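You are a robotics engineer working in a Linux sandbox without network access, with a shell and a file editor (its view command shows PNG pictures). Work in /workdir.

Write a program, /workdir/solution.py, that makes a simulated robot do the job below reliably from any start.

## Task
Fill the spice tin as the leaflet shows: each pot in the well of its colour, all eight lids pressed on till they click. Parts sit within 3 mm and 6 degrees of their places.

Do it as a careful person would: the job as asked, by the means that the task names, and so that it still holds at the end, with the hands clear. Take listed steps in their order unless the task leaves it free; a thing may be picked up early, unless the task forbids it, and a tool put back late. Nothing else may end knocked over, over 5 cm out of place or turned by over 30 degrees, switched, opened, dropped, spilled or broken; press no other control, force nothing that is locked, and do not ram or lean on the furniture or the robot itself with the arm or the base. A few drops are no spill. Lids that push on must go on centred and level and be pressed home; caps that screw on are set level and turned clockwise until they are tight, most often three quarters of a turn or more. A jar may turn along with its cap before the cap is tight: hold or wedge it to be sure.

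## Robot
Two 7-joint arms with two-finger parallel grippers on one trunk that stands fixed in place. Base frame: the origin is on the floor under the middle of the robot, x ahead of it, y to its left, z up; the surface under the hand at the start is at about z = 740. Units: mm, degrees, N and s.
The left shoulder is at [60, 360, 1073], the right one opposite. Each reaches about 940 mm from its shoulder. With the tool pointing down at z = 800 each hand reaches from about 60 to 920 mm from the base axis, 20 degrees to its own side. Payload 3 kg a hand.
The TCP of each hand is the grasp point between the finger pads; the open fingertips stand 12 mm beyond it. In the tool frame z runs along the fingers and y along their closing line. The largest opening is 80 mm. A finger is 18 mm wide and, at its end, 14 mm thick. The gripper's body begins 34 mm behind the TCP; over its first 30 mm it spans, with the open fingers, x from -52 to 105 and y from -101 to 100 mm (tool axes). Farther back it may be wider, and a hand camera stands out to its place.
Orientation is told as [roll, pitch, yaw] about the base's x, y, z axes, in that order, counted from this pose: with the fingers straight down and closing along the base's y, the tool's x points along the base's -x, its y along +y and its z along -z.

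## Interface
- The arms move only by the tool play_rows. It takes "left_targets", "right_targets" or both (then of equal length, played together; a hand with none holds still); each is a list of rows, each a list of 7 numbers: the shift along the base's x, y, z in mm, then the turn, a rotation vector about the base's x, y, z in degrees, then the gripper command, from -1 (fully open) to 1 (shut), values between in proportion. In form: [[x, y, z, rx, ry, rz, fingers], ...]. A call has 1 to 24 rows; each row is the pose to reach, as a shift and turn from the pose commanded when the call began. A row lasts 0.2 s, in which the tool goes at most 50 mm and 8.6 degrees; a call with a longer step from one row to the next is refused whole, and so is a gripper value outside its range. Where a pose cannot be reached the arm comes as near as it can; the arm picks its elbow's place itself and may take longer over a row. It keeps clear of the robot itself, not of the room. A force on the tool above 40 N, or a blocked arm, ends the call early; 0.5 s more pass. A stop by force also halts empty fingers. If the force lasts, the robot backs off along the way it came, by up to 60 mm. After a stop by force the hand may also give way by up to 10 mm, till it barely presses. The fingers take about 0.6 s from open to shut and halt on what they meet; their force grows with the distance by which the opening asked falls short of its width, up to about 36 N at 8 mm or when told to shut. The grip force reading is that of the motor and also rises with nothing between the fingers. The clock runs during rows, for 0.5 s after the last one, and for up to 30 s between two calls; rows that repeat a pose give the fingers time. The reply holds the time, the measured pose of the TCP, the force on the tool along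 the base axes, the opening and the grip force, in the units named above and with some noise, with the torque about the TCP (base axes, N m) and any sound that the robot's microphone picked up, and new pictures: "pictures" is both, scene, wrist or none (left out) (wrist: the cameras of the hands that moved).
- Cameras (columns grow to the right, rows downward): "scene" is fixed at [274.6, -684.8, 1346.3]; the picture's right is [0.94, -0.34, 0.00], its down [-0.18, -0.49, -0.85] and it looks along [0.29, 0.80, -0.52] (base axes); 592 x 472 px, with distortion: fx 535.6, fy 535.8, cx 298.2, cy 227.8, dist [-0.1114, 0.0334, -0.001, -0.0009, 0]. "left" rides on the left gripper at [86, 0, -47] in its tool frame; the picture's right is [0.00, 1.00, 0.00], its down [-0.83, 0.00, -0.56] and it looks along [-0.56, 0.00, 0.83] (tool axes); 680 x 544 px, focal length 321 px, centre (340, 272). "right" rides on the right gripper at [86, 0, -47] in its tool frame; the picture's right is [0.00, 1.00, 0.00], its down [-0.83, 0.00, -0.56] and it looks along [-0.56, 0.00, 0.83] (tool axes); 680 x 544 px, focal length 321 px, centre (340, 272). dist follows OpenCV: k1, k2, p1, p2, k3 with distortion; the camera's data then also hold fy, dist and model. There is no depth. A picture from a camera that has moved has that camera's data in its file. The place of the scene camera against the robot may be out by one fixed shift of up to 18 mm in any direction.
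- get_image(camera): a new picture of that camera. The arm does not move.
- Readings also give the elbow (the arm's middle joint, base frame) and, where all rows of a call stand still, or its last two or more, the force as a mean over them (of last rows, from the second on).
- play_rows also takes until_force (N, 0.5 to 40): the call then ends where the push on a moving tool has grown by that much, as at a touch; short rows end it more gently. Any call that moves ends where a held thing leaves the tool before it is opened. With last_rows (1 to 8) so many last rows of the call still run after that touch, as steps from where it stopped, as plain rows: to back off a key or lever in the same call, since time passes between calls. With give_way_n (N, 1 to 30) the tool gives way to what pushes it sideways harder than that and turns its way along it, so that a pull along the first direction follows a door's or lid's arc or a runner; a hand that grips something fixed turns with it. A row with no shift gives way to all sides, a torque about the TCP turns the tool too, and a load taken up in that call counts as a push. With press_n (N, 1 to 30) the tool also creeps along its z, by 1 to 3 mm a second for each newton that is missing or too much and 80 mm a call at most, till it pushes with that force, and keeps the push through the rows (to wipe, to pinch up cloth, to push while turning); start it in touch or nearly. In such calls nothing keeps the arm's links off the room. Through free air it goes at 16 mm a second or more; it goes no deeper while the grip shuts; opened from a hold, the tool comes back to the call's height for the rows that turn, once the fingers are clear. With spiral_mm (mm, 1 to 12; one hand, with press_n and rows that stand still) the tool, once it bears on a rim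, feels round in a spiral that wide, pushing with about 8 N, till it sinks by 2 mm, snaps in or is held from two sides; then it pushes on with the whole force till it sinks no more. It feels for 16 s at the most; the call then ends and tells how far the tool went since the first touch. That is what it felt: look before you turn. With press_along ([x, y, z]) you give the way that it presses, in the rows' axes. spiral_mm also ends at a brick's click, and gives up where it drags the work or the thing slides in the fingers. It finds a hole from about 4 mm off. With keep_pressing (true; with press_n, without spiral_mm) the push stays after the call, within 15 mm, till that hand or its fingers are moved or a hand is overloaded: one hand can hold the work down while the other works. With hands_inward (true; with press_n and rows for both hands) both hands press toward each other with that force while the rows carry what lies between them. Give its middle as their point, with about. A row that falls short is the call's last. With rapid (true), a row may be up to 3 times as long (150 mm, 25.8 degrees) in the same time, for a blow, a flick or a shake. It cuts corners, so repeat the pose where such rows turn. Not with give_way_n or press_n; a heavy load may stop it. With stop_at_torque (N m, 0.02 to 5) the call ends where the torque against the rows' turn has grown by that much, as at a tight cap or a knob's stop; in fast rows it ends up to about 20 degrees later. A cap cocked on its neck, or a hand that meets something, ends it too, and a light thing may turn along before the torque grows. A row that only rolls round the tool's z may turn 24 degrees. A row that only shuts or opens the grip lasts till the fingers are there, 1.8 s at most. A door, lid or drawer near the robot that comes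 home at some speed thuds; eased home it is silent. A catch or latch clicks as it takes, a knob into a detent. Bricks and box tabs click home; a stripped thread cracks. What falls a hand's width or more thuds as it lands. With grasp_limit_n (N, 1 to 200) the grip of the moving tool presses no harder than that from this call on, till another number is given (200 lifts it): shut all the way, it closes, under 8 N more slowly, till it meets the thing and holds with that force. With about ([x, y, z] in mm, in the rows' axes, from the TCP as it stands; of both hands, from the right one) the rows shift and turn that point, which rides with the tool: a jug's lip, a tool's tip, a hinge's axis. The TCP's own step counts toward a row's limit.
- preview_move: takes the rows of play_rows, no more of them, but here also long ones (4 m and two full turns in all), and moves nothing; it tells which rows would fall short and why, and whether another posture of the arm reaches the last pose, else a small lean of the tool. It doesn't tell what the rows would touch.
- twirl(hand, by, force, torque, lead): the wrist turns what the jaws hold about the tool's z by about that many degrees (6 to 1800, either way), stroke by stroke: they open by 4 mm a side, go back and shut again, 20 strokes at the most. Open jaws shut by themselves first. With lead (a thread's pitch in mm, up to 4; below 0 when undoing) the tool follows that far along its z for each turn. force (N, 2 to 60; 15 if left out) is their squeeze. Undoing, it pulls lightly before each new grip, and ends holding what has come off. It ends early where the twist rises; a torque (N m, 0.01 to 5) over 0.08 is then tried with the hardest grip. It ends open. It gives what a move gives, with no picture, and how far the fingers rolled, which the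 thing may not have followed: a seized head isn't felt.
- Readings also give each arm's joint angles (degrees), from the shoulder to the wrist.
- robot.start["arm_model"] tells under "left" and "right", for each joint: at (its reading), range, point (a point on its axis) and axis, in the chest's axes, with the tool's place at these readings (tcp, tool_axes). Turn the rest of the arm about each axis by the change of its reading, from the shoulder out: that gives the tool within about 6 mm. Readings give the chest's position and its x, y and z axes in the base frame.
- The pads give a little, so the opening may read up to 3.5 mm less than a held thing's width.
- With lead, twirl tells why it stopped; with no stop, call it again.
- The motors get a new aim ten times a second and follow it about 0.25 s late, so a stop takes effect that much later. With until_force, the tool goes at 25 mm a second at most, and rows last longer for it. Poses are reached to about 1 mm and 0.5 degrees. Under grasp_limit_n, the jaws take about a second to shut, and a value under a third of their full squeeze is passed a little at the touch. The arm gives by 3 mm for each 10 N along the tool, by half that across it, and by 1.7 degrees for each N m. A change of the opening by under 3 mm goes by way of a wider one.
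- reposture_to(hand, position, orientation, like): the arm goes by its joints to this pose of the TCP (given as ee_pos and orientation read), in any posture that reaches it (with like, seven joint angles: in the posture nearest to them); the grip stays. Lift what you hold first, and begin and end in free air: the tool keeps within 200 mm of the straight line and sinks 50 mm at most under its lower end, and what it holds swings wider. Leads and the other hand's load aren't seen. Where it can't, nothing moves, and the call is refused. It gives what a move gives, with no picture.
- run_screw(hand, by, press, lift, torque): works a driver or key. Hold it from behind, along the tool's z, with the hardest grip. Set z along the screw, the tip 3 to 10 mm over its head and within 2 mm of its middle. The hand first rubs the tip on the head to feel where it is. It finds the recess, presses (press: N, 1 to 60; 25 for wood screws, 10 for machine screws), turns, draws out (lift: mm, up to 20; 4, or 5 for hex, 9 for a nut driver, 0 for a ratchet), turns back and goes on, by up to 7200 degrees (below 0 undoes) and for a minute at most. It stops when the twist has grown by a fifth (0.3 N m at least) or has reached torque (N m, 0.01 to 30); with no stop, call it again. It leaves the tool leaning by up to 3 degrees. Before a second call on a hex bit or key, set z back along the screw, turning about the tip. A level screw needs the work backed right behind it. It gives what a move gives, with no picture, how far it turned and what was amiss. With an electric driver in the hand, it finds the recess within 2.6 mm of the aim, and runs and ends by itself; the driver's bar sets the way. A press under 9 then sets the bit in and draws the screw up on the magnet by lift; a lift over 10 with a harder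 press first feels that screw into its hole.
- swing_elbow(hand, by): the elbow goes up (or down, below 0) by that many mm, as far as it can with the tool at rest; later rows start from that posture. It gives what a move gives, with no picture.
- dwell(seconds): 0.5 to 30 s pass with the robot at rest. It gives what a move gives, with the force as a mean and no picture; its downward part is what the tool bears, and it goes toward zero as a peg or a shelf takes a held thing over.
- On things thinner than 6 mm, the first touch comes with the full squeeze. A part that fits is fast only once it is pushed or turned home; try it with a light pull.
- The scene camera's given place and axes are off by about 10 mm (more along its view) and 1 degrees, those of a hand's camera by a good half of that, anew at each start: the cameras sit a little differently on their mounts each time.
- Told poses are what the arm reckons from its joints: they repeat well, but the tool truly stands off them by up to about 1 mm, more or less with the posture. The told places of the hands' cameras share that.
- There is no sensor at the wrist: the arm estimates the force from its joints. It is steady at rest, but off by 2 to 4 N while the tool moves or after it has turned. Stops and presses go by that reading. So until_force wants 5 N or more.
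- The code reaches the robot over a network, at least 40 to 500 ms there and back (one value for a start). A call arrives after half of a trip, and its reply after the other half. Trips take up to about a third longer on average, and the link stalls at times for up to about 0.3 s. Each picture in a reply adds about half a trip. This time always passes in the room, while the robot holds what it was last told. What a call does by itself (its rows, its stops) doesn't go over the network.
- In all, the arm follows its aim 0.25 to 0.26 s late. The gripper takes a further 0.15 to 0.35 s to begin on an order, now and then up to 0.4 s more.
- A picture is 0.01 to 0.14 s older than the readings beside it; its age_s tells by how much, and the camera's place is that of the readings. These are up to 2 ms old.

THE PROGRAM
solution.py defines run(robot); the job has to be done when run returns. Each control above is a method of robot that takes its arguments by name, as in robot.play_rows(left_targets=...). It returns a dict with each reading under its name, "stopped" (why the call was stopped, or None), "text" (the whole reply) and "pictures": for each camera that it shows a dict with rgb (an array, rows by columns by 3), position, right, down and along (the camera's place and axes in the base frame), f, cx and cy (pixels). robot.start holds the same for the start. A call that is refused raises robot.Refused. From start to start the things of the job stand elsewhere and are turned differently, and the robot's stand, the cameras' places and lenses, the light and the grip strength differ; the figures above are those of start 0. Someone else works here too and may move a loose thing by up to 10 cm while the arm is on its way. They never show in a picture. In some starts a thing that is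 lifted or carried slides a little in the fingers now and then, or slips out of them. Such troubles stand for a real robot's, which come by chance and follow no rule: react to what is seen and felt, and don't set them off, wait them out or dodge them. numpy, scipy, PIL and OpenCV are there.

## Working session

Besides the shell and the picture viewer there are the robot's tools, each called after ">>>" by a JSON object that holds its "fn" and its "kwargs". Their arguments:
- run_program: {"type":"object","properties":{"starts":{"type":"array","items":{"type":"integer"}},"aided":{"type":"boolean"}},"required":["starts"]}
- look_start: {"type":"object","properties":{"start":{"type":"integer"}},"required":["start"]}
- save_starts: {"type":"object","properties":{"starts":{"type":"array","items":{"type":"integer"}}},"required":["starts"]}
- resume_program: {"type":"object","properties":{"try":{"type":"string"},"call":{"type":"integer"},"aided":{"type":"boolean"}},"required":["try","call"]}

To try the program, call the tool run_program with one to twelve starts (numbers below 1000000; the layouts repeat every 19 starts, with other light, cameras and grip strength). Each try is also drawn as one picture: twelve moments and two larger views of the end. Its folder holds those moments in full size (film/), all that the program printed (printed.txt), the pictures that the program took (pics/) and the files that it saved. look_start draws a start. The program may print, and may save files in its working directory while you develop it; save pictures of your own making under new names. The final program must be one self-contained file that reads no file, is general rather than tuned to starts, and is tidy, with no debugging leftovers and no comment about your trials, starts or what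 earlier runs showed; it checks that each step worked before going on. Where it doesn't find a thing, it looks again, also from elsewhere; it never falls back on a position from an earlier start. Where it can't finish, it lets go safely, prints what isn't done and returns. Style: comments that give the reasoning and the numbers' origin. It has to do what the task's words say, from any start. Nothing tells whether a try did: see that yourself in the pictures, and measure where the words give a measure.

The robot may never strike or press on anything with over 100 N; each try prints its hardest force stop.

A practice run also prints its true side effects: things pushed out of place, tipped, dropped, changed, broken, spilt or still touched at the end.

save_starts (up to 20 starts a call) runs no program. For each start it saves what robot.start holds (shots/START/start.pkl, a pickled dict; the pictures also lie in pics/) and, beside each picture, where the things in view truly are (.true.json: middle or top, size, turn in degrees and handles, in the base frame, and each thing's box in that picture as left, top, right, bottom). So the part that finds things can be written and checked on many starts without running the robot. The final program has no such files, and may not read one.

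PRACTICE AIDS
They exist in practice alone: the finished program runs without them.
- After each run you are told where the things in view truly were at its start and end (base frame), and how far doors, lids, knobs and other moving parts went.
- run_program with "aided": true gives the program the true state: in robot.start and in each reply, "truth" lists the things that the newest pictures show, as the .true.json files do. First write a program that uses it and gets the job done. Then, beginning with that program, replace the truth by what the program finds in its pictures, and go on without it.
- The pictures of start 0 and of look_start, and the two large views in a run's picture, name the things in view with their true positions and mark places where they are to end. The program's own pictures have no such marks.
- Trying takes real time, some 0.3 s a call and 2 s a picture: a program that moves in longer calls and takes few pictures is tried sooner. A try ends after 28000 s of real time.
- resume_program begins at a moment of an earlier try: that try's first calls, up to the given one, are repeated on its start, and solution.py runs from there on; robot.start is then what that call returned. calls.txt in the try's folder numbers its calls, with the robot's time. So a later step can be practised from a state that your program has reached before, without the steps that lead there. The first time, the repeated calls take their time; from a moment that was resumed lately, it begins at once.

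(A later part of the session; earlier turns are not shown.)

>>> {"fn": "run_program", "kwargs": {"starts": [114,115,117,119,125,127], "aided": true}}

```text
start 114: the program ran to its end; ended at 877 s after 340 calls; force stops 0; side effects: none; picture: runs/022_start114/film.png
truly, at the start (base frame, mm): round spice tin middle [735.0, 180.0, 790.0], turned -90.0 degrees; salt pot middle [591.0, 503.0, 771.0], turned 25.0 degrees; chilli pot middle [477.0, 57.0, 759.0], turned 161.0 degrees; turmeric pot middle [585.0, 259.0, 771.0], turned 87.0 degrees; mustard pot middle [661.0, 331.0, 771.0], turned 131.0 degrees; curry leaf pot middle [559.0, -243.0, 771.0], turned -158.0 degrees; dal pot middle [556.0, 601.0, 771.0], turned -78.0 degrees; cumin pot middle [643.0, 15.0, 771.0], turned -90.0 degrees; small steel measure middle [782.0, 332.0, 757.0], turned 0.0 degrees; purple measure middle [779.0, 28.0, 759.0], turned 0.0 degrees; notched inner plate middle [793.0, 586.0, 762.0], turned 37.0 degrees; pot lid middle [474.0, 356.0, 752.0], turned 172.0 degrees; pot lid middle [494.0, 269.0, 752.0], turned 3.0 degrees; pot lid middle [578.0, 373.0, 764.0], turned 99.0 degrees; pot lid middle [479.0, -34.0, 752.0], turned -112.0 degrees; pot lid middle [588.0, -154.0, 764.0], turned 3.0 degrees
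truly, at the end (base frame, mm): round spice tin middle [735.0, 180.0, 790.0], turned -90.0 degrees; salt pot middle [401.0, -301.0, 765.0], turned -82.0 degrees; chilli pot middle [477.0, 57.0, 759.0], turned 161.0 degrees; turmeric pot middle [585.0, 259.0, 771.0], turned 87.0 degrees; mustard pot middle [661.0, 331.0, 771.0], turned 131.0 degrees; curry leaf pot middle [559.0, -243.0, 771.0], turned -158.0 degrees; dal pot middle [556.0, 601.0, 771.0], turned -78.0 degrees; cumin pot middle [643.0, 15.0, 771.0], turned -90.0 degrees; purple measure middle [779.0, 28.0, 759.0], turned 0.0 degrees; notched inner plate middle [793.0, 586.0, 762.0], turned 37.0 degrees; pot lid middle [474.0, 356.0, 752.0], turned 172.0 degrees; pot lid middle [494.0, 269.0, 752.0], turned 3.0 degrees; pot lid middle [578.0, 373.0, 764.0], turned 99.0 degrees; pot lid middle [479.0, -34.0, 752.0], turned -112.0 degrees; pot lid middle [588.0, -154.0, 764.0], turned 3.0 degrees; pot lid middle [624.0, -55.0, 764.0], turned 178.0 degrees
salt pot: it slipped out of the fingers
salt pot: it slipped out of the fingers
salt pot: it is not where it was
Stopped: the salt pot could not be put in.
Not done: salt pot, chilli pot, turmeric pot, mustard pot, curry leaf pot, dal pot, cumin pot, salt pot's lid, chilli pot's lid, turmeric pot's lid, mustard pot's lid, curry leaf pot's lid, dal pot's lid, cumin pot's lid, inner plate, purple measure, steel measure, big lid

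start 115: the program ran to its end; ended at 831 s after 403 calls; force stops 0; side effects: none; picture: runs/022_start115/film.png
truly, at the start (base frame, mm): round spice tin middle [685.0, 130.0, 790.0], turned -90.0 degrees; salt pot middle [484.0, 597.0, 759.0], turned -44.0 degrees; chilli pot middle [517.0, -104.0, 771.0], turned -90.0 degrees; turmeric pot middle [537.0, 265.0, 771.0], turned 21.0 degrees; mustard pot middle [431.0, 259.0, 759.0], turned 90.0 degrees; curry leaf pot middle [435.0, -107.0, 759.0], turned -73.0 degrees; dal pot middle [470.0, 461.0, 767.0], turned -147.0 degrees; cumin pot middle [593.0, -35.0, 771.0], turned -90.0 degrees; small steel measure middle [638.0, 299.0, 757.0], turned 179.0 degrees; purple measure middle [729.0, -22.0, 759.0], turned 0.0 degrees; notched inner plate middle [666.0, 437.0, 762.0], turned 95.0 degrees; pot lid middle [460.0, 350.0, 758.0], turned -172.0 degrees; pot lid middle [418.0, 87.0, 752.0], turned -33.0 degrees; pot lid middle [517.0, 130.0, 764.0], turned -90.0 degrees; pot lid middle [508.0, 0.0, 764.0], turned 99.0 degrees; pot lid middle [418.0, -20.0, 752.0], turned 15.0 degrees
truly, at the end (base frame, mm): round spice tin middle [685.0, 130.0, 790.0], turned -90.0 degrees; salt pot middle [445.0, 178.0, 759.0], turned -48.0 degrees; chilli pot middle [517.0, -104.0, 771.0], turned -90.0 degrees; turmeric pot middle [537.0, 265.0, 771.0], turned 21.0 degrees; mustard pot middle [431.0, 259.0, 759.0], turned 90.0 degrees; curry leaf pot middle [435.0, -107.0, 759.0], turned -73.0 degrees; dal pot middle [470.0, 461.0, 767.0], turned -147.0 degrees; cumin pot middle [593.0, -35.0, 771.0], turned -90.0 degrees; small steel measure middle [638.0, 299.0, 757.0], turned 179.0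 degrees; purple measure middle [729.0, -22.0, 759.0], turned 0.0 degrees; notched inner plate middle [666.0, 437.0, 762.0], turned 95.0 degrees; pot lid middle [460.0, 350.0, 758.0], turned -172.0 degrees; pot lid middle [418.0, 87.0, 752.0], turned -33.0 degrees; pot lid middle [517.0, 130.0, 764.0], turned -90.0 degrees; pot lid middle [508.0, 0.0, 764.0], turned 99.0 degrees; pot lid middle [418.0, -20.0, 752.0], turned 15.0 degrees
salt pot: it slipped out of the fingers
Stopped: the salt pot could not be put in.
Not done: salt pot, chilli pot, turmeric pot, mustard pot, curry leaf pot, dal pot, cumin pot, salt pot's lid, chilli pot's lid, turmeric pot's lid, mustard pot's lid, curry leaf pot's lid, dal pot's lid, cumin pot's lid, inner plate, purple measure, steel measure, big lid

start 117: the program ran to its end; ended at 2230 s after 1006 calls; force stops 0; side effects: none; picture: runs/022_start117/film.png
truly, at the start (base frame, mm): round spice tin middle [685.0, 80.0, 790.0], turned -90.0 degrees; salt pot middle [589.0, 427.0, 771.0], turned 51.0 degrees; chilli pot middle [453.0, -156.0, 759.0], turned -26.0 degrees; turmeric pot middle [512.0, 173.0, 771.0], turned 68.0 degrees; mustard pot middle [435.0, 171.0, 759.0], turned 70.0 degrees; curry leaf pot middle [543.0, -120.0, 771.0], turned 37.0 degrees; dal pot middle [595.0, 324.0, 771.0], turned -33.0 degrees; cumin pot middle [505.0, -44.0, 771.0], turned -3.0 degrees; small steel measure middle [782.0, 285.0, 757.0], turned -60.0 degrees; purple measure middle [729.0, -72.0, 759.0], turned 0.0 degrees; notched inner plate middle [765.0, 469.0, 762.0], turned 76.0 degrees; pot lid middle [517.0, 314.0, 764.0], turned -90.0 degrees; pot lid middle [505.0, 72.0, 764.0], turned 36.0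 degrees; pot lid middle [431.0, 385.0, 752.0], turned 14.0 degrees; pot lid middle [430.0, 251.0, 752.0], turned -69.0 degrees; pot lid middle [423.0, -241.0, 752.0], turned -114.0 degrees
truly, at the end (base frame, mm): round spice tin middle [685.0, 80.0, 790.0], turned -90.0 degrees; salt pot middle [685.0, 81.0, 775.0], turned -46.0 degrees; chilli pot middle [684.0, 16.0, 775.0], turned 98.0 degrees; turmeric pot middle [741.0, 48.0, 775.0], turned 62.0 degrees; mustard pot middle [740.0, 112.0, 775.0], turned 86.0 degrees; curry leaf pot middle [685.0, 144.0, 775.0], turned -5.0 degrees; dal pot middle [547.0, 452.0, 771.0], turned 94.0 degrees; cumin pot middle [505.0, -44.0, 771.0], turned -3.0 degrees; purple measure middle [729.0, -72.0, 759.0], turned 0.0 degrees; notched inner plate middle [765.0, 469.0, 762.0], turned 76.0 degrees; pot lid middle [517.0, 314.0, 764.0], turned -90.0 degrees; pot lid middle [505.0, 72.0, 764.0], turned 36.0 degrees; pot lid middle [431.0, 385.0, 752.0], turned 14.0 degrees; pot lid middle [430.0, 251.0, 752.0], turned -69.0 degrees; pot lid middle [423.0, -241.0, 752.0], turned -114.0 degrees; pot lid middle [427.0, -74.0, 752.0], turned 30.0 degrees
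salt pot: it slipped out of the fingers
salt pot: something is in the hand's way
salt pot: something is in the hand's way
salt pot: it is not where it was
mustard pot: it slipped out of the fingers
turmeric pot: it slipped out of the fingers
chilli pot: it slipped out of the fingers
dal pot: it slipped out of the fingers
dal pot: it is not where it was
dal pot: it is not where it was
dal pot: it is not where it was
Stopped: the dal pot could not be put in.
Not done: dal pot, cumin pot, salt pot's lid, chilli pot's lid, turmeric pot's lid, mustard pot's lid, curry leaf pot's lid, dal pot's lid, cumin pot's lid, inner plate, purple measure, steel measure, big lid

start 119: the program ran to its end; ended at 864 s after 390 calls; force stops 0; side effects: none; picture: runs/022_start119/film.png
truly, at the start (base frame, mm): round spice tin middle [685.0, 80.0, 790.0], turned -90.0 degrees; salt pot middle [506.0, 548.0, 759.0], turned 23.0 degrees; chilli pot middle [611.0, -65.0, 771.0], turned 5.0 degrees; turmeric pot middle [437.0, 170.0, 759.0], turned 179.0 degrees; mustard pot middle [445.0, 97.0, 759.0], turned -89.0 degrees; curry leaf pot middle [435.0, -316.0, 759.0], turned 83.0 degrees; dal pot middle [471.0, 452.0, 767.0], turned -134.0 degrees; cumin pot middle [433.0, -219.0, 759.0], turned -124.0 degrees; small steel measure middle [581.0, 342.0, 757.0], turned -173.0 degrees; purple measure middle [729.0, -72.0, 759.0], turned 0.0 degrees; notched inner plate middle [787.0, 461.0, 762.0], turned 133.0 degrees; pot lid middle [595.0, 247.0, 764.0], turned -90.0 degrees; pot lid middle [517.0, 158.0, 764.0], turned -90.0 degrees; pot lid middle [517.0, 80.0, 764.0], turned -90.0 degrees; pot lid middle [438.0, 282.0, 752.0], turned 83.0 degrees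; pot lid middle [465.0, -15.0, 759.0], turned -51.0 degrees
truly, at the end (base frame, mm): round spice tin middle [685.0, 80.0, 790.0], turned -90.0 degrees; salt pot middle [580.0, 450.0, 777.0], turned -79.0 degrees; chilli pot middle [611.0, -65.0, 771.0], turned 5.0 degrees; turmeric pot middle [437.0, 170.0, 759.0], turned 179.0 degrees; mustard pot middle [445.0, 97.0, 759.0], turned -89.0 degrees; curry leaf pot middle [435.0, -316.0, 759.0], turned 83.0 degrees; dal pot middle [471.0, 452.0, 767.0], turned -134.0 degrees; cumin pot middle [433.0, -219.0, 759.0], turned -124.0 degrees; small steel measure middle [581.0, 342.0, 757.0], turned -173.0 degrees; purple measure middle [729.0, -72.0, 759.0], turned 0.0 degrees; notched inner plate middle [787.0, 461.0, 762.0], turned 133.0 degrees; pot lid middle [595.0, 247.0, 764.0], turned -90.0 degrees; pot lid middle [517.0, 158.0, 764.0], turned -90.0 degrees; pot lid middle [517.0, 80.0, 764.0], turned -90.0 degrees; pot lid middle [438.0, 282.0, 752.0], turned 83.0 degrees; pot lid middle [465.0, -15.0, 759.0], turned -51.0 degrees
salt pot: it slipped out of the fingers
Stopped: the salt pot could not be put in.
Not done: salt pot, chilli pot, turmeric pot, mustard pot, curry leaf pot, dal pot, cumin pot, salt pot's lid, chilli pot's lid, turmeric pot's lid, mustard pot's lid, curry leaf pot's lid, dal pot's lid, cumin pot's lid, inner plate, purple measure, steel measure, big lid

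start 125: the program ran to its end; ended at 1619 s after 888 calls; force stops 0; side effects: none; picture: runs/022_start125/film.png
truly, at the start (base frame, mm): round spice tin middle [785.0, 130.0, 790.0], turned -90.0 degrees; salt pot middle [564.0, 595.0, 759.0], turned -15.0 degrees; chilli pot middle [621.0, -55.0, 771.0], turned 166.0 degrees; turmeric pot middle [656.0, 316.0, 771.0], turned 84.0 degrees; mustard pot middle [736.0, 305.0, 771.0], turned 96.0 degrees; curry leaf pot middle [662.0, -244.0, 771.0], turned -12.0 degrees; dal pot middle [540.0, 251.0, 759.0], turned -112.0 degrees; cumin pot middle [542.0, -159.0, 759.0], turned -169.0 degrees; small steel measure middle [541.0, 466.0, 752.0], turned 161.0 degrees; purple measure middle [829.0, -22.0, 759.0], turned 0.0 degrees; notched inner plate middle [747.0, 475.0, 762.0], turned -164.0 degrees; pot lid middle [556.0, 373.0, 758.0], turned 34.0 degrees; pot lid middle [538.0, -2.0, 752.0], turned 22.0 degrees; pot lid middle [605.0, 99.0, 764.0], turned 1.0 degrees; pot lid middle [643.0, -139.0, 764.0], turned -78.0 degrees; pot lid middle [523.0, 86.0, 752.0], turned 143.0 degrees
truly, at the end (base frame, mm): round spice tin middle [785.0, 130.0, 790.0], turned -90.0 degrees; salt pot middle [785.0, 129.0, 775.0], turned -71.0 degrees; turmeric pot middle [841.0, 98.0, 775.0], turned 112.0 degrees; mustard pot middle [841.0, 161.0, 775.0], turned -164.0 degrees; curry leaf pot middle [786.0, 193.0, 775.0], turned -75.0 degrees; cumin pot middle [544.0, -148.0, 759.0], turned -169.0 degrees; small steel measure middle [541.0, 466.0, 752.0], turned 161.0 degrees; purple measure middle [829.0, -22.0, 759.0], turned 0.0 degrees; notched inner plate middle [747.0, 475.0, 762.0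], turned -164.0 degrees; pot lid middle [777.0, 161.0, 791.0], turned -13.0 degrees; pot lid middle [520.0, 124.0, 752.0], turned 18.0 degrees; pot lid middle [841.0, 98.0, 800.0], turned 7.0 degrees; pot lid middle [643.0, -139.0, 764.0], turned -78.0 degrees; pot lid middle [841.0, 161.0, 800.0], turned 172.0 degrees; pot lid middle [548.0, -270.0, 752.0], turned 82.0 degrees; pot lid middle [694.0, -336.0, 752.0], turned 37.0 degrees
salt pot: it slipped out of the fingers
mustard pot: it slipped out of the fingers
turmeric pot: it slipped out of the fingers
turmeric pot: the hand cannot get at it
chilli pot: it slipped out of the fingers
dal pot: it slipped out of the fingers
cumin pot: it slipped out of the fingers
mustard pot's lid: it slipped out of the fingers
curry leaf pot's lid: it did not go home
curry leaf pot's lid: it did not go home
curry leaf pot's lid: it did not go home
curry leaf pot's lid: it did not go home
curry leaf pot's lid: it did not go home
curry leaf pot's lid: it did not go home
curry leaf pot's lid: it did not go home
Stopped: the curry leaf pot's lid could not be put in.
Not done: salt pot's lid, chilli pot's lid, curry leaf pot's lid, dal pot's lid, cumin pot's lid, inner plate, purple measure, steel measure, big lid

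start 127: the program ran to its end; ended at 1325 s after 637 calls; force stops 0; side effects: none; picture: runs/022_start127/film.png
truly, at the start (base frame, mm): round spice tin middle [785.0, 80.0, 790.0], turned -90.0 degrees; salt pot middle [530.0, 406.0, 759.0], turned -5.0 degrees; chilli pot middle [658.0, -231.0, 771.0], turned -154.0 degrees; turmeric pot middle [617.0, 236.0, 771.0], turned -90.0 degrees; mustard pot middle [889.0, 306.0, 771.0], turned 103.0 degrees; curry leaf pot middle [532.0, -132.0, 759.0], turned 26.0 degrees; dal pot middle [522.0, 268.0, 759.0], turned 134.0 degrees; cumin pot middle [731.0, -79.0, 771.0], turned 60.0 degrees; small steel measure middle [784.0, 276.0, 757.0], turned 25.0 degrees; purple measure middle [834.0, -78.0, 759.0], turned 170.0 degrees; notched inner plate middle [706.0, 487.0, 762.0], turned 31.0 degrees; pot lid middle [527.0, 476.0, 752.0], turned -180.0 degrees; pot lid middle [530.0, 112.0, 752.0], turned -104.0 degrees; pot lid middle [633.0, 143.0, 764.0], turned -48.0 degrees; pot lid middle [594.0, -51.0, 764.0], turned 169.0 degrees; pot lid middle [535.0, -365.0, 752.0], turned -46.0 degrees
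truly, at the end (base frame, mm): round spice tin middle [785.0, 80.0, 790.0], turned -90.0 degrees; salt pot middle [785.0, 79.0, 775.0], turned -27.0 degrees; chilli pot middle [658.0, -231.0, 771.0], turned -154.0 degrees; turmeric pot middle [617.0, 236.0, 771.0], turned -90.0 degrees; mustard pot middle [423.0, 373.0, 765.0], turned 90.0 degrees; curry leaf pot middle [532.0, -132.0, 759.0], turned 26.0 degrees; dal pot middle [522.0, 268.0, 759.0], turned 134.0 degrees; cumin pot middle [731.0, -79.0, 771.0], turned 60.0 degrees; small steel measure middle [784.0, 276.0, 757.0], turned 25.0 degrees; purple measure middle [834.0, -78.0, 759.0], turned 170.0 degrees; notched inner plate middle [706.0, 487.0, 762.0], turned 31.0 degrees; pot lid middle [527.0, 476.0, 752.0], turned -180.0 degrees; pot lid middle [530.0, 112.0, 752.0], turned -104.0 degrees; pot lid middle [633.0, 143.0, 764.0], turned -48.0 degrees; pot lid middle [594.0, -51.0, 764.0], turned 169.0 degrees; pot lid middle [535.0, -365.0, 752.0], turned -46.0 degrees
salt pot: it slipped out of the fingers
mustard pot: it slipped out of the fingers
mustard pot: the hand cannot get at it
mustard pot: it is not to be seen
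mustard pot: it is not to be seen
mustard pot: the hand cannot get at it
mustard pot: the hand cannot get at it
Stopped: the mustard pot could not be put in.
Not done: chilli pot, turmeric pot, mustard pot, curry leaf pot, dal pot, cumin pot, salt pot's lid, chilli pot's lid, turmeric pot's lid, mustard pot's lid, curry leaf pot's lid, dal pot's lid, cumin pot's lid, inner plate, purple measure, steel measure, big lid
```

```bash
cd /workdir; for s in 115 119 127; do echo "== $s"; grep -E "IDENT|TILTED|STAND|lowered|GONE|picked|elbow" runs/022_start$s/log.txt | grep -vE "TILTED (dal pot \[47|pot lid)" | sed 's/  */ /g' | cut -c1-170 | head -13; done; grep -c '!' /tmp/td.txt; grep -B1 '!' /tmp/td.txt; cut -c1-230 /tmp/tp.txt | grep -E "inf|slide"
```

```text
== 115
[116] picked [ 0.3 0.3 -37.1] [-0. 0.4] 49.0 [-25 24 -3 138 2 17 13]
[154] !! IDENT [33, 32, 31, 30] [482.5 596.4 746.6] y0.0 t2.5 0.80 [483.2 597.5 779.1] y-70.5 t178.7 err [-0.1 0.2 1.1] tilt 178.7/0
[154] !! STAND UP salt [483.2 597.5 779.1] y-70.5 t178.7
[172] picked [ 8.4 0.3 17.6] [-25.5 -0.1] 49.3 [ 16 43 -47 143 -43 -22 81]
[185] lowered [520. 400. 786.1] y-115.7 t88.6 hand left [500.7 396.9 785. ] y9.1 t65.2 [ 0 51 -8 92 7 102 -2] [356.9, 367.1, 1208.1]
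[200] !! TILTED salt pot [494.0, 392.0, 777.0] 89
[240] !! IDENT [42, 44, 41, 43] [617.8 390.7 740. ] y0.0 t0.0 0.33 None
[280] !! IDENT [47, 43, 48, 46] [512.5 395.3 779. ] y-170.6 t90.0 0.70 [475.6 389.1 776.2] y9.1 t90.0 err [ 0.3 0.1 -0.8] tilt 90.0/89
[280] !! STAND UP salt [475.6 389.1 776.2] y9.1 t90.0
[298] picked [-13. 0.3 -17.2] [40.4 0. ] 48.6 [ -9 38 4 111 0 77 4]
[312] lowered [440. 175. 746.6] y25.5 t19.9 hand left [444.7 176.6 767.3] y25.2 t25.0 [ 83 37 -52 153 -32 -11 98] [152.2, 137.9, 1294.9]
[368] !! IDENT [59, 62, 60, 57] [447.1 178.5 746.4] y-0.0 t0.8 0.79 [447.4 177.9 779.3] y-73.1 t179.1 err [0.5 0.2 1.3] tilt 179.1/0
[368] !! STAND UP salt [447.4 177.9 779.3] y-73.1 t179.1
== 119
[114] picked [ -0.4 0.3 -37.2] [-0.2 0. ] 49.0 [-18 24 -3 138 5 17 17]
[160] !! TILTED salt pot [697.0, 48.0, 791.0] 89
[220] !! IDENT [38, 36, 39, 37] [686.6 64.2 790.4] y-54.5 t90.9 0.63 [687.5 63. 790.4] y-55.6 t90.3 err [ 1.3 -0.7 -0.8] tilt 90.3/89
[220] !! STAND UP salt [687.5 63. 790.4] y-55.6 t90.3
[237] picked [ 22.2 0. -10.4] [-57.3 0.2] 48.2 [ 20 59 17 68 -18 54 -84]
[251] lowered [ 540. -275. 764.5] y-170.8 t35.4 hand right [ 535.9 -275. 788.7] y9.4 t55.3 [11 48 -1 90 1 95 0] [347.0, -305.1, 1217.8]
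[302] !! IDENT [48, 50, 49, 45] [ 543.5 -274. 752. ] y0.0 t0.0 0.83 [ 544.4 -274. 791.6] y172.3 t179.0 err [1. 0. 1.6] tilt 179.0/0
[302] !! STAND UP salt [ 544.4 -274. 791.6] y172.3 t179.0
[320] picked [11.2 -0.4 15.5] [-32.3 -0. ] 48.6 [ -3 30 6 125 38 46 -147]
[334] lowered [ 540. -275. 777.1] y-53.8 t90.6 hand right [ 521.3 -278.2 777.3] y10.2 t55.2 [ 20 48 -11 94 6 93 -5] [338.8, -275.1, 1219.9]
[349] !! TILTED salt pot [519.0, -278.0, 776.0] 90
[403] !! IDENT [60, 56, 57, 55] [ 538. -274.5 779.7] y-169.5 t91.0 0.75 [ 500.7 -281.7 778. ] y10.3 t91.9 err [ 0.4 -0.3 1.4] tilt 91.9/90
[403] !! STAND UP salt [ 500.7 -281.7 778. ] y10.3 t91.9
== 127
[140] picked [ 0.7 0.1 -37. ] [0. 0.] 48.5 [-12 23 5 141 -7 15 4]
[185] !! IDENT [32, 31, 34, 30] [546.4 387.8 740. ] y-0.0 t0.0 0.77 [546.3 388.3 740. ] y-0.0 t0.0 err [ 0.3 -0.7 0. ] tilt 0.0/0
[203] picked [ 0.4 -0.8 -36.7] [0. 0.] 48.5 [ 0 24 -2 138 4 17 -2]
[235] picked [ -8.4 -0.2 -37.9] [15. 0.3] 48.5 [ 3 68 0 55 -1 41 0]
[286] !! IDENT [53, 50, 51, 49] [888.4 305.6 752. ] y0.0 t0.0 0.79 [891. 306.1 789. ] y137.5 t177.5 err [ 1.2 -1. -1. ] tilt 177.5/0
[286] !! STAND UP mustard [891. 306.1 789. ] y137.5 t177.5
[302] picked [ 8.3 -0.2 12.5] [-30.7 -0. ] 49.1 [ 1 66 3 67 0 17 -4]
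[318] lowered [440. 375. 766.] y124.9 t92.6 hand left [425.2 375. 764.7] y0.6 t55.2 [ -2 37 0 119 -1 78 0] [316.8, 370.1, 1275.0]
[332] !! TILTED mustard pot [423.0, 373.0, 765.0] 90
[379] !! IDENT [64, 61, 63, 62] [597.4 473. 787.7] y173.7 t110.8 0.08 None
[404] !! IDENT [68, 65, 67, 58] [551.4 197.7 790. ] y-178.5 t105.2 0.19 None
[462] !! TILTED mustard pot [423.0, 373.0, 765.0] 90
[462] !! IDENT [83, 82, 80, 79] [ 962.4 -367.3 782.1] y171.3 t127.9 0.46 [ 964.4 -360.7 779.4] y-179.9 t125.5 err -
2
25 pot7 0.73 lid7 0.68 purple1 0.84 steel1 0.82 
   !curry leaf pot [510.0, -128.0, 765.0] 0.9 tilt 14.4/17 43s
--
29 pot7 0.70 lid7 0.65 purple1 0.78 steel0 9.00 
   !small steel measure [915.0, 276.0, 757.0] 999.0 tilt 0.0/0 92s
29 back 922 max x 913 | curry leaf pot 8r0.0w50 via [640.   0. 752.] | purple measure 16l30.0w40 via [540. -50. 740.] | steel measure inf slide [-70.   0.   0.] | steel measure 20 slide None | steel measure 20l30.0w28 via [540. -2
30 back 923 max x 819 | curry leaf pot 8r-5.0w50 via [620. 200. 752.] | purple measure 23 slide [-22.5   38.97   0.  ] | purple measure 12r-10.0w40 via [620. -25. 752.] | big lid 7r0.0w30 via [ 700. -125.  752.] 259s
32 back 922 max x 889 | purple measure inf slide [-95.   0.   0.] 181s
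37 back 928 max x 858 | turmeric pot 9l-20.0w50 | curry leaf pot 8r0.0w50 via [440.  50. 740.] | purple measure inf slide [-49.5  49.5   0. ] | purple measure 8r0.0w11 via [540. -75. 740.] | steel measure 22 slide [-40.78 -19.02  
```

```bash
cd /workdir && wc -l src/*.py && cat build.sh && cat src/a_model.py src/b_vision.py
```

```text
  235 src/a_model.py
  218 src/b_vision.py
  300 src/c_find.py
  234 src/d_plan.py
  126 src/e_arm.py
  625 src/f_job.py
 1738 total
#!/bin/sh
cd /workdir; cat src/[a-z]_*.py > dev/sol.py
if [ "$1" = final ]; then cp dev/sol.py solution.py; else cat dev/sol.py dev/debug_tail.py > solution.py; fi
if [ "$1" = resume ]; then shift; python3 dev/mkresume.py "$@" >> solution.py; cat dev/resume_tail.py >> solution.py; fi
python3 -m py_compile solution.py
"""Fill the spice tin: seven pots, their lids, the inner plate, two measures, the big lid.

Every part is described by a few upright tubes. That one description gives the outline that
is fitted to the hand cameras' pictures, tells what hides what, and is the obstacle that the
grasp planner keeps the hand off. Units: mm, degrees, N.
"""
import contextlib
import copy
import itertools

import cv2
import numpy as np
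from scipy.optimize import least_squares, linear_sum_assignment
from scipy.spatial.transform import Rotation

# ------------------------------------------------------------------------------ geometry

X, Y, Z = np.eye(3)


def unit(v):
    return v / np.maximum(np.linalg.norm(v, axis=-1, keepdims=True), 1e-9)


def dot(a, b):
    return (a * b).sum(-1)


def turn(vector):
    """The rotation matrix of a rotation vector in degrees."""
    return Rotation.from_rotvec(vector, degrees=True).as_matrix()


def turn_vector(matrix):
    return Rotation.from_matrix(matrix).as_rotvec(degrees=True)


def heading(v):
    return np.degrees(np.arctan2(v[1], v[0]))


def towards(angle):
    """The level unit vector of a heading (or of an array of them)."""
    a = np.radians(angle)
    return np.stack([np.cos(a), np.sin(a), 0 * a], axis=-1)


def wrap(angle):
    return (angle + 180) % 360 - 180


def apart(a, b):
    """The distance of two points as seen from above."""
    return np.hypot(a[0] - b[0], a[1] - b[1])


class Pose:
    def __init__(self, p=(0, 0, 0), R=np.eye(3)):
        self.p, self.R = np.array(p, float), R

    def __matmul__(self, other):
        return Pose(self.apply(other.p), self.R @ other.R)

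    def apply(self, points):
        return np.asarray(points) @ self.R.T + self.p

    def local(self, points):
        return (np.asarray(points) - self.p) @ self.R

    def inverse(self):
        return Pose(-self.p @ self.R, self.R.T)

    def shifted(self, by):
        return Pose(self.p + by, self.R)

    def at_height(self, z):
        return self.shifted((z - self.p[2]) * Z)

    @property
    def tilt(self):
        return np.degrees(np.arccos(np.clip(self.R[2, 2], -1, 1)))

    @property
    def yaw(self):
        """The turn about the vertical that is left when the tilt is taken out."""
        R = self.R
        return heading((R[0, 0] + R[1, 1], R[1, 0] - R[0, 1]))


def upright(p, yaw=0.0):
    return Pose(p, turn(yaw * Z))


# ----------------------------------------------------------------------------- the parts
# Sizes are measured by triangulation in calibrated hand-camera pictures. A part's origin is
# the middle of its foot (of the bowl's foot for a measure), with z up.

TABLE = 740.0
BOARD = TABLE + 12          # top of the grey board on which most parts lie


def tube(outer, bottom, top, inner=0.0, at=(0, 0)):
    return at[0], at[1], inner, outer, bottom, top


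class Shape:
    """Tubes are solid and show edges, blocks are only solid, lines are only edges.

    The first tube is the part's body. If that is of glass, it hides nothing from below.
    """

    def __init__(self, tubes=(), blocks=(), lines=(), glass=False):
        self.glass = glass
        self.tubes, self.blocks = np.reshape(tubes, (-1, 6)), np.reshape(blocks, (-1, 6))
        self.solids = np.r_[self.tubes, self.blocks]
        points, tangents = [], []
        for x, y, inner, outer, bottom, top in tubes:
            for r, z in ((outer, top), (outer, bottom), (inner, top)):
                angles = np.linspace(0, 360, int(10 * np.sqrt(r)), endpoint=False)
                points.append((x, y, z) + r * towards(angles))
                tangents.append(towards(angles + 90))
        for a, b in np.reshape(lines, (-1, 2, 3)):
            count = max(3, int(np.linalg.norm(b - a) / 2))
            points.append(np.linspace(a, b, count + 2)[1:-1])
            tangents.append(np.tile(unit(b - a), (count, 1)))
        self.points, self.tangents = np.vstack(points), np.vstack(tangents)
        self.radius = np.hypot(*self.points[:, :2].T).max()
        self.height = self.points[:, 2].max()
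        self.round = not self.solids[:, :2].any()
        self.large = self.radius > 90

    def edges(self, eye):
        """Edge points and their directions, with the flanks that the tubes show to this eye."""
        tall = self.tubes[self.tubes[:, 5] - self.tubes[:, 4] > 9]
        centre, radius = tall[:, :2], tall[:, 3:4]
        sight = eye[:2] - centre
        cosine = np.minimum(radius / np.linalg.norm(sight, axis=1, keepdims=True), 1)
        foot = centre + radius * cosine * unit(sight)
        side = radius * np.sqrt(1 - cosine ** 2) * unit(sight)[:, ::-1] * (1, -1)
        flanks = [np.c_[foot + sign * side, tall[:, 4] * (1 - k) + tall[:, 5] * k][cosine[:, 0] < 0.8]
                  for sign in (-1, 1) for k in (0.2, 0.4, 0.6, 0.8)]
        flanks = np.vstack(flanks)
        return np.r_[self.points, flanks], np.r_[self.tangents, np.tile(Z, (len(flanks), 1))]

    def hides(self, points, eye):
        """Which of the points lie behind one of the solids, seen from the eye."""
        x, y, inner, outer, bottom, top = self.solids[int(self.glass and eye[2] < 0):].T[:, :, None]
        skin = 0.3                                  # a solid must not hide its own edges
        dx, dy, dz = (eye - points).T + 1e-6
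        px, py = points[:, 0] - x, points[:, 1] - y
        ends = np.sort([(bottom + skin - points[:, 2]) / dz, (top - skin - points[:, 2]) / dz], 0)
        ends = np.clip(ends, 0, 1)
        nearest = np.clip(-(px * dx + py * dy) / (dx * dx + dy * dy), *ends)
        closest = np.hypot(px + nearest * dx, py + nearest * dy)
        farthest = np.hypot(px + ends * dx, py + ends * dy).max(0)
        return ((ends[1] > ends[0]) & (closest < outer - skin) & (farthest > inner + skin)).any(0)


def measure_shape(radius, floor, height):
    """A tapered bowl with a flat handle that ends in a foot 88 from the bowl's middle along x."""
    sides = -5.35, 5.35
    return Shape([tube(radius, height - 0.1, height, radius - 1.45), tube(floor, 0, 1.5)],
                 [tube(radius - 0.5, 2, height, radius - 1.45)]
                 + [tube(5, height - 2.5, height, at=(x, 0)) for x in np.linspace(radius + 4, 83, 13)],
                 [[(radius, y, height), (88, y, height)] for y in sides]
                 + [[(88, y, 0), (88, y, height)] for y in sides] + [[(88, y, height) for y in sides]])


# The wells' places, as on the leaflet; the tin's key points along its y.
WELLS = {"salt": np.zeros(3)}
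WELLS.update({name: 64 * towards(angle) for name, angle in (
    ("chilli", 0), ("turmeric", 60), ("mustard", 120), ("curry leaf", 180), ("dal", 240), ("cumin", 300))})
WELL_FLOOR, LEDGE, BIG_LID_SEAT, RIM = 4.0, 62.0, 67.0, 76.0       # above the tin's foot
LID_SEAT, PLATE_TOP = 32.0, 3.6                                     # above a pot's, the plate's
PURPLE_RING, STEEL_RING = (-36, 42), (-36, -42)

TIN = Shape([tube(99.7, 0, RIM, 96.9), tube(97, LEDGE - 3, LEDGE, 93.3)]
            + [tube(29.9, WELL_FLOOR, 14.1, 27.2, at) for at in WELLS.values()],
            [tube(6, LEDGE, 74, at=(0, 93))])
TIN_WALL = Shape(TIN.tubes[:1])
POT = Shape([tube(24.7, 1.6, 37.9, 23.2), tube(23.2, 30, 35.3)], [tube(24.7, 1.6, 35)])
POT_LID = Shape([tube(27.5, 0.4, 8.5), tube(6.8, 9, 20.6), tube(8.5, 20.6, 22.9), tube(7.1, 21, 24.1)], glass=True)
PLATE = Shape([tube(95.8, 0, PLATE_TOP), tube(8.6, PLATE_TOP, 16), tube(11, 16, 20.5),
               tube(23.6, PLATE_TOP, 7.8, 20.8, PURPLE_RING), tube(18.1, PLATE_TOP, 7.7, 15.4, STEEL_RING)]
              + [tube(2.5, PLATE_TOP, 16.5, at=(38, y + side)) for y in (-42, 42) for side in (-9.2, 9.2)],
              lines=[((x, 86, PLATE_TOP), (x, 95, PLATE_TOP)) for x in (-6, 6)])
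PURPLE, STEEL = measure_shape(20, 14.7, 14.9), measure_shape(14.1, 9.8, 11.1)
BIG_LID = Shape([tube(102.4, 0, 12.3), tube(93.8, 12.3, 19.5), tube(90.8, 17, 22.2),
                 tube(11.9, 22.2, 39), tube(15, 39, 45)])


class Thing:
    def __init__(self, name, shape, pose):
        self.name, self.shape, self.pose = name, shape, pose

    def at(self, pose):
        twin = copy.copy(self)
        twin.pose = pose
        return twin

    @property
    def middle(self):
        return self.pose.apply(self.shape.height / 2 * Z)

    @property
    def points(self):
        return self.pose.apply(self.shape.points)

    @property
    def fallen(self):
        return self.pose.tilt > 50


# ------------------------------------------------------------------------------ the hand
# Hand poses use the frame in which the orientation readings are zero: z runs from the
# fingertips up to the wrist, y along the closing line, and the camera stands out along -x.

FINGERTIP = 12.0


def slab(x0, x1, y0, y1, z):
    return [(x0, y0, z), (x1, y0, z), (x1, y1, z), (x0, y1, z)]


def finger_pieces(gap, hollow=False):
    """Each piece is the hull of a lower and an upper rectangle.

    Above the pad a finger bends outward. The camera looks through that hollow; the planner
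    counts it as solid, to be safe.
    """
    inside = (8, 16, 13) if hollow else (0, 5, 0)
    finger = np.array([slab(-9, 9, 0, 14, -FINGERTIP) + slab(-9, 9, 0, 15.5, 6),
                       slab(-9, 9, inside[0], 15.5, 6) + slab(-10.5, 10.5, inside[1], 26.5, 21),
                       slab(-10.5, 10.5, inside[1], 26.5, 21) + slab(-10.5, 10.5, inside[2], 26.5, 34)]) + gap / 2 * Y
    return np.r_[finger, finger * (1, -1, 1)]


# -------------------------------------------------------------------------------- vision

CAMERA_AXES = turn(-34.2 * Y) @ np.array([Y, X, -Z]).T      # right, down, along in the hand
NOMINAL_MOUNT = Pose((-86, 0, 47), CAMERA_AXES)


def sample(image, pixels):
    pixels = np.asarray(pixels, np.float32)
    grid = pixels.reshape(-1, pixels.shape[-2], 2)
    values = cv2.remap(image, grid, None, cv2.INTER_LINEAR, borderMode=cv2.BORDER_REPLICATE)
    return values.reshape(pixels.shape[:-1] + image.shape[2:])


def edge_field(image):
    """Cosine and sine of twice the gradient's angle, fading where there is only grain.

    Faint edges (glass) thus count as much as strong ones, and clutter averages to zero.
    """
    gx, gy = (cv2.Sobel(image, cv2.CV_32F, *order) / 8 for order in ((1, 0), (0, 1)))
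    xx, yy, xy = (cv2.transform(a * b, np.ones((1, 3))) for a, b in ((gx, gx), (gy, gy), (gx, gy)))
    return np.dstack([xx - yy, 2 * xy]) / (xx + yy + 8)[..., None]


class View:
    """One hand-camera picture with the place from which it was taken."""

    def __init__(self, picture, tcp, gap, mount):
        self.rgb = picture["rgb"]
        self.image = cv2.GaussianBlur(self.rgb.astype(np.float32), (0, 0), 0.6)
        self.field = edge_field(self.image)
        self.focal = picture["f"]
        self.centre = np.array([picture["cx"], picture["cy"]]) - 0.5
        # The picture's axes are told more finely than the hand's orientation.
        axes = turn(turn_vector(np.transpose([picture[key] for key in ("right", "down", "along")])))
        self.hand, self.gap = Pose(tcp, axes @ CAMERA_AXES.T), gap
        self.set_mount(mount)

    def set_mount(self, mount):
        self.camera = self.hand @ mount
        self.free = np.zeros(self.rgb.shape[:2], np.uint8)
        self.free[1:-1, 1:-1] = 1
        palm = np.array(slab(-20, 20, -101, 101, 34) + slab(-20, 20, -101, 101, 50))
        self.blank(self.hand.apply([*finger_pieces(self.gap, hollow=True), palm]))
        self.free = cv2.erode(self.free, np.ones((7, 7)))

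    def blank(self, pieces):
        """Disregard what lies within the outlines of these sets of points."""
        for piece in pieces:
            cv2.fillConvexPoly(self.free, cv2.convexHull(np.int32(self.project(piece))), 0)

    def project(self, points):
        q = self.camera.local(points)
        return q[..., :2] / np.maximum(q[..., 2:], 1) * self.focal + self.centre

    def shows(self, points, others=()):
        """Which points are in the picture, clear of the fingers and of the other things."""
        seen = sample(self.free, self.project(points)) > 0
        for other in others:
            if seen.any():
                seen[seen] = ~other.shape.hides(other.pose.local(points[seen]), other.pose.local(self.camera.p))
        return seen

    def without(self, things, pieces=()):
        """A copy that is blind along these things' edges, so that they cannot pass for another's."""
        twin = copy.copy(self)
        twin.free = self.free.copy()
        twin.blank(piece for piece in pieces if self.camera.local(piece)[:, 2].min() > 20)
        for thing in things:
            points, tangents = outline(thing, self, things)
            strokes = self.project(thing.pose.apply(points[:, None] + tangents[:, None] * [[-2.5], [2.5]]))
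            cv2.polylines(twin.free, list(np.int32(strokes.round())), False, 0, 2)
        return twin

    def blurred(self, sigma):
        """A copy whose edges are felt from this many pixels away, with the wood's grain taken out."""
        twin, free = copy.copy(self), np.float32(self.free)[..., None]
        grain = cv2.blur(self.field * free, (51, 51)) / (cv2.blur(free, (51, 51))[..., None] + 0.01)
        twin.field = cv2.GaussianBlur((self.field - grain) * free, (0, 0), sigma)
        return twin

    def normals(self, points, tangents):
        """The direction across each edge in the picture."""
        return unit(self.project(points + 0.1 * tangents) - self.project(points))[..., ::-1] * (1, -1)

    def edginess(self, points, tangents, shifts=0):
        """From 1 where the picture has an edge along the tangent to -1 where it runs across."""
        nx, ny = np.moveaxis(self.normals(points, tangents), -1, 0)
        field = sample(self.field, self.project(points + shifts))
        return field[..., 0] * (nx * nx - ny * ny) + field[..., 1] * 2 * nx * ny

    def nearest_edges(self, pixels, normals, width):
        """Signed distance along each normal to a strong edge near by, and how sure that is."""
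        steps = np.arange(-width - 1, width + 1.1, 0.5)
        profile = sample(self.image, pixels[:, None] + normals[:, None] * steps[:, None])
        slope = np.linalg.norm(profile[:, 2:] - profile[:, :-2], axis=2)
        before, here, after, steps = slope[:, :-2], slope[:, 1:-1], slope[:, 2:], steps[2:-2]
        sure = ((here >= before) & (here > after)) * here ** 2 / (here ** 2 + 36)
        best = np.arange(len(pixels)), np.argmax(sure * here ** 0.3 / (1 + (steps / width) ** 2), 1)
        bend = np.minimum(before - 2 * here + after, -1e-3)[best]
        return steps[best[1]] + 0.25 * (before - after)[best] / bend, sure[best]

    def from_above(self, corner, size, z, step=1.0):
        """The picture laid flat on the level z (rows along x), and where it is valid."""
        K = np.array([[self.focal, 0, self.centre[0]], [0, self.focal, self.centre[1]], Z])
        H = K @ self.camera.R.T @ np.c_[step * Y, step * X, (*corner, z) - self.camera.p]
        flat = [cv2.warpPerspective(image, H, (size[1], size[0]), flags=cv2.WARP_INVERSE_MAP | 1)
                for image in (self.image, self.free)]
        depth = H[2, 0] * np.arange(size[1]) + H[2, 1] * np.arange(size[0])[:, None] + H[2, 2]
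        return flat[0], (flat[1] > 0) & (depth > 0)


def outline(thing, view, others=()):
    """The thing's edge points and tangents that this view shows, in the thing's frame."""
    points, tangents = thing.shape.edges(thing.pose.local(view.camera.p))
    seen = view.shows(thing.pose.apply(points), [thing, *others])
    return points[seen], tangents[seen]


def support(thing, views, others=(), doubt=30):
    """How well the pictures bear out the thing's outline: about 0.7 if true, 0 by chance.

    Doubt is a number of points counted as blank, so that a few lucky ones prove nothing.
    """
    total, count = 0.0, doubt
    for view in views:
        points, tangents = outline(thing, view, others)
        if len(points):
            total += view.edginess(thing.pose.apply(points), tangents @ thing.pose.R.T).sum()
            count += len(points)
    return total / count


def grid(*ranges):
    return np.array(list(itertools.product(*ranges)), float)


def best_shift(thing, shifts, views, others=()):
    """The thing moved by that one of many small shifts with which it fits the views best."""
    total = np.zeros(len(shifts))
    for view in views:
        points, tangents = outline(thing, view, others)
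        if len(points):
            total += view.edginess(thing.pose.apply(points), tangents @ thing.pose.R.T, shifts[:, None]).sum(1)
    return thing.at(thing.pose.shifted(shifts[total.argmax()]))


def best_turn(thing, attitudes, views, others=()):
    """The thing in that one of many attitudes in which it fits the views best."""
    total, R = np.zeros(len(attitudes)), np.swapaxes(attitudes, 1, 2)
    for view in views:
        points, tangents = outline(thing, view, others)
        if len(points):
            total += view.edginess(points @ R + thing.pose.p, tangents @ R).sum(1)
    return thing.at(Pose(thing.pose.p, attitudes[total.argmax()]))


# How far a fit may be expected to move a thing: mm along, then degrees about x, y and z.
FLAT = (10, 10, 0, 0, 0, 10)
FREE = (10, 10, 10, 15, 15, 15)


def fit(thing, views, others=(), freedom=FREE, widths=(4, 3, 2, 1.5, 1.5), axes=np.eye(3)):
    """The thing moved so that its outline lies on the pictures' edges (robust Gauss-Newton).

    Edges are sought within each of the widths (pixels) in turn; freedom counts in the axes.
    """
    scale = np.kron(np.eye(2), axes) * np.r_[freedom[:3], np.radians(freedom[3:])]
    moved = np.zeros(6)
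    for width in widths:
        pivot = thing.middle
        rows = []
        for view in views:
            points, tangents = outline(thing, view, others)
            if not len(points):
                continue
            points = thing.pose.apply(points)
            pixels, normals = view.project(points), view.normals(points, tangents @ thing.pose.R.T)
            q = view.camera.local(points)
            # Pixels that an edge moves along its normal for each mm that its point moves.
            gain = np.c_[normals, -(normals * q[:, :2]).sum(1) / q[:, 2]] * view.focal / q[:, 2:]
            gain = gain @ view.camera.R.T
            rows.append(np.c_[np.c_[gain, np.cross(points - pivot, gain)] @ scale,
                              np.transpose(view.nearest_edges(pixels, normals, width))])
        if not rows:
            break
        rows = np.vstack(rows)
        J, miss, sure, step = rows[:, :6], rows[:, 6], rows[:, 7], np.zeros(6)
        for _ in range(6):
            weighted = J.T * sure / (1 + ((miss - J @ step) / (0.35 * width)) ** 2)
            step = np.linalg.solve(weighted @ J + np.eye(6), weighted @ miss - moved)
        moved += step
        shift, spin = np.split(scale @ step, 2)
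        thing = thing.at(Pose(pivot + shift, turn(np.degrees(spin))) @ thing.pose.shifted(-pivot))
    return thing


# Edges of a wide-open finger (pad, its border with the metal, the metal's outline), measured
# with a camera whose mount was known from a bundle adjustment.
FINGER_EDGES = np.array([
    [(-6.0, 1.0, -11.9), (-6.0, 8.5, -11.9)], [(-8.68, 9.39, -11.6), (-9.03, 9.34, 5.6)],
    [(-8.0, 8.0, 5.8), (8.0, 8.0, 5.8)], [(8.75, 1.0, 5.34), (8.75, 7.6, 5.34)],
    [(-8.77, 14.17, -11.0), (-8.78, 14.48, 5.0)], [(-9.03, 16.27, 6.82), (-10.21, 24.22, 20.55)],
    [(9.03, 8.72, 7.12), (9.9, 15.17, 18.35)]]) + 40 * Y
OPEN_FINGERS = Shape(lines=np.r_[FINGER_EDGES, FINGER_EDGES * (1, -1, 1)])


def find_mount(views):
    """The camera's true pose in the hand, from where its open fingers appear in the views."""
    fixed = [copy.copy(view) for view in views]
    for view in fixed:
        view.camera, view.free = NOMINAL_MOUNT, np.pad(np.ones_like(view.free)[4:-4, 4:-4], 4)
    # A mount is off by some 3 mm across the view and 5 mm along it: search four times as far.
    across, along = np.arange(-13, 13, 0.8), np.arange(-21, 21, 1.5)
    fingers = best_shift(Thing("fingers", OPEN_FINGERS, Pose()), grid(across, across, along) @ CAMERA_AXES.T, fixed[:3])
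    fingers = fit(fingers, fixed, freedom=(3, 3, 3, 1, 1, 1), widths=(5, 4, 3, 2, 1.5, 1.5))
    return fingers.pose.inverse() @ NOMINAL_MOUNT, support(fingers, fixed)
```

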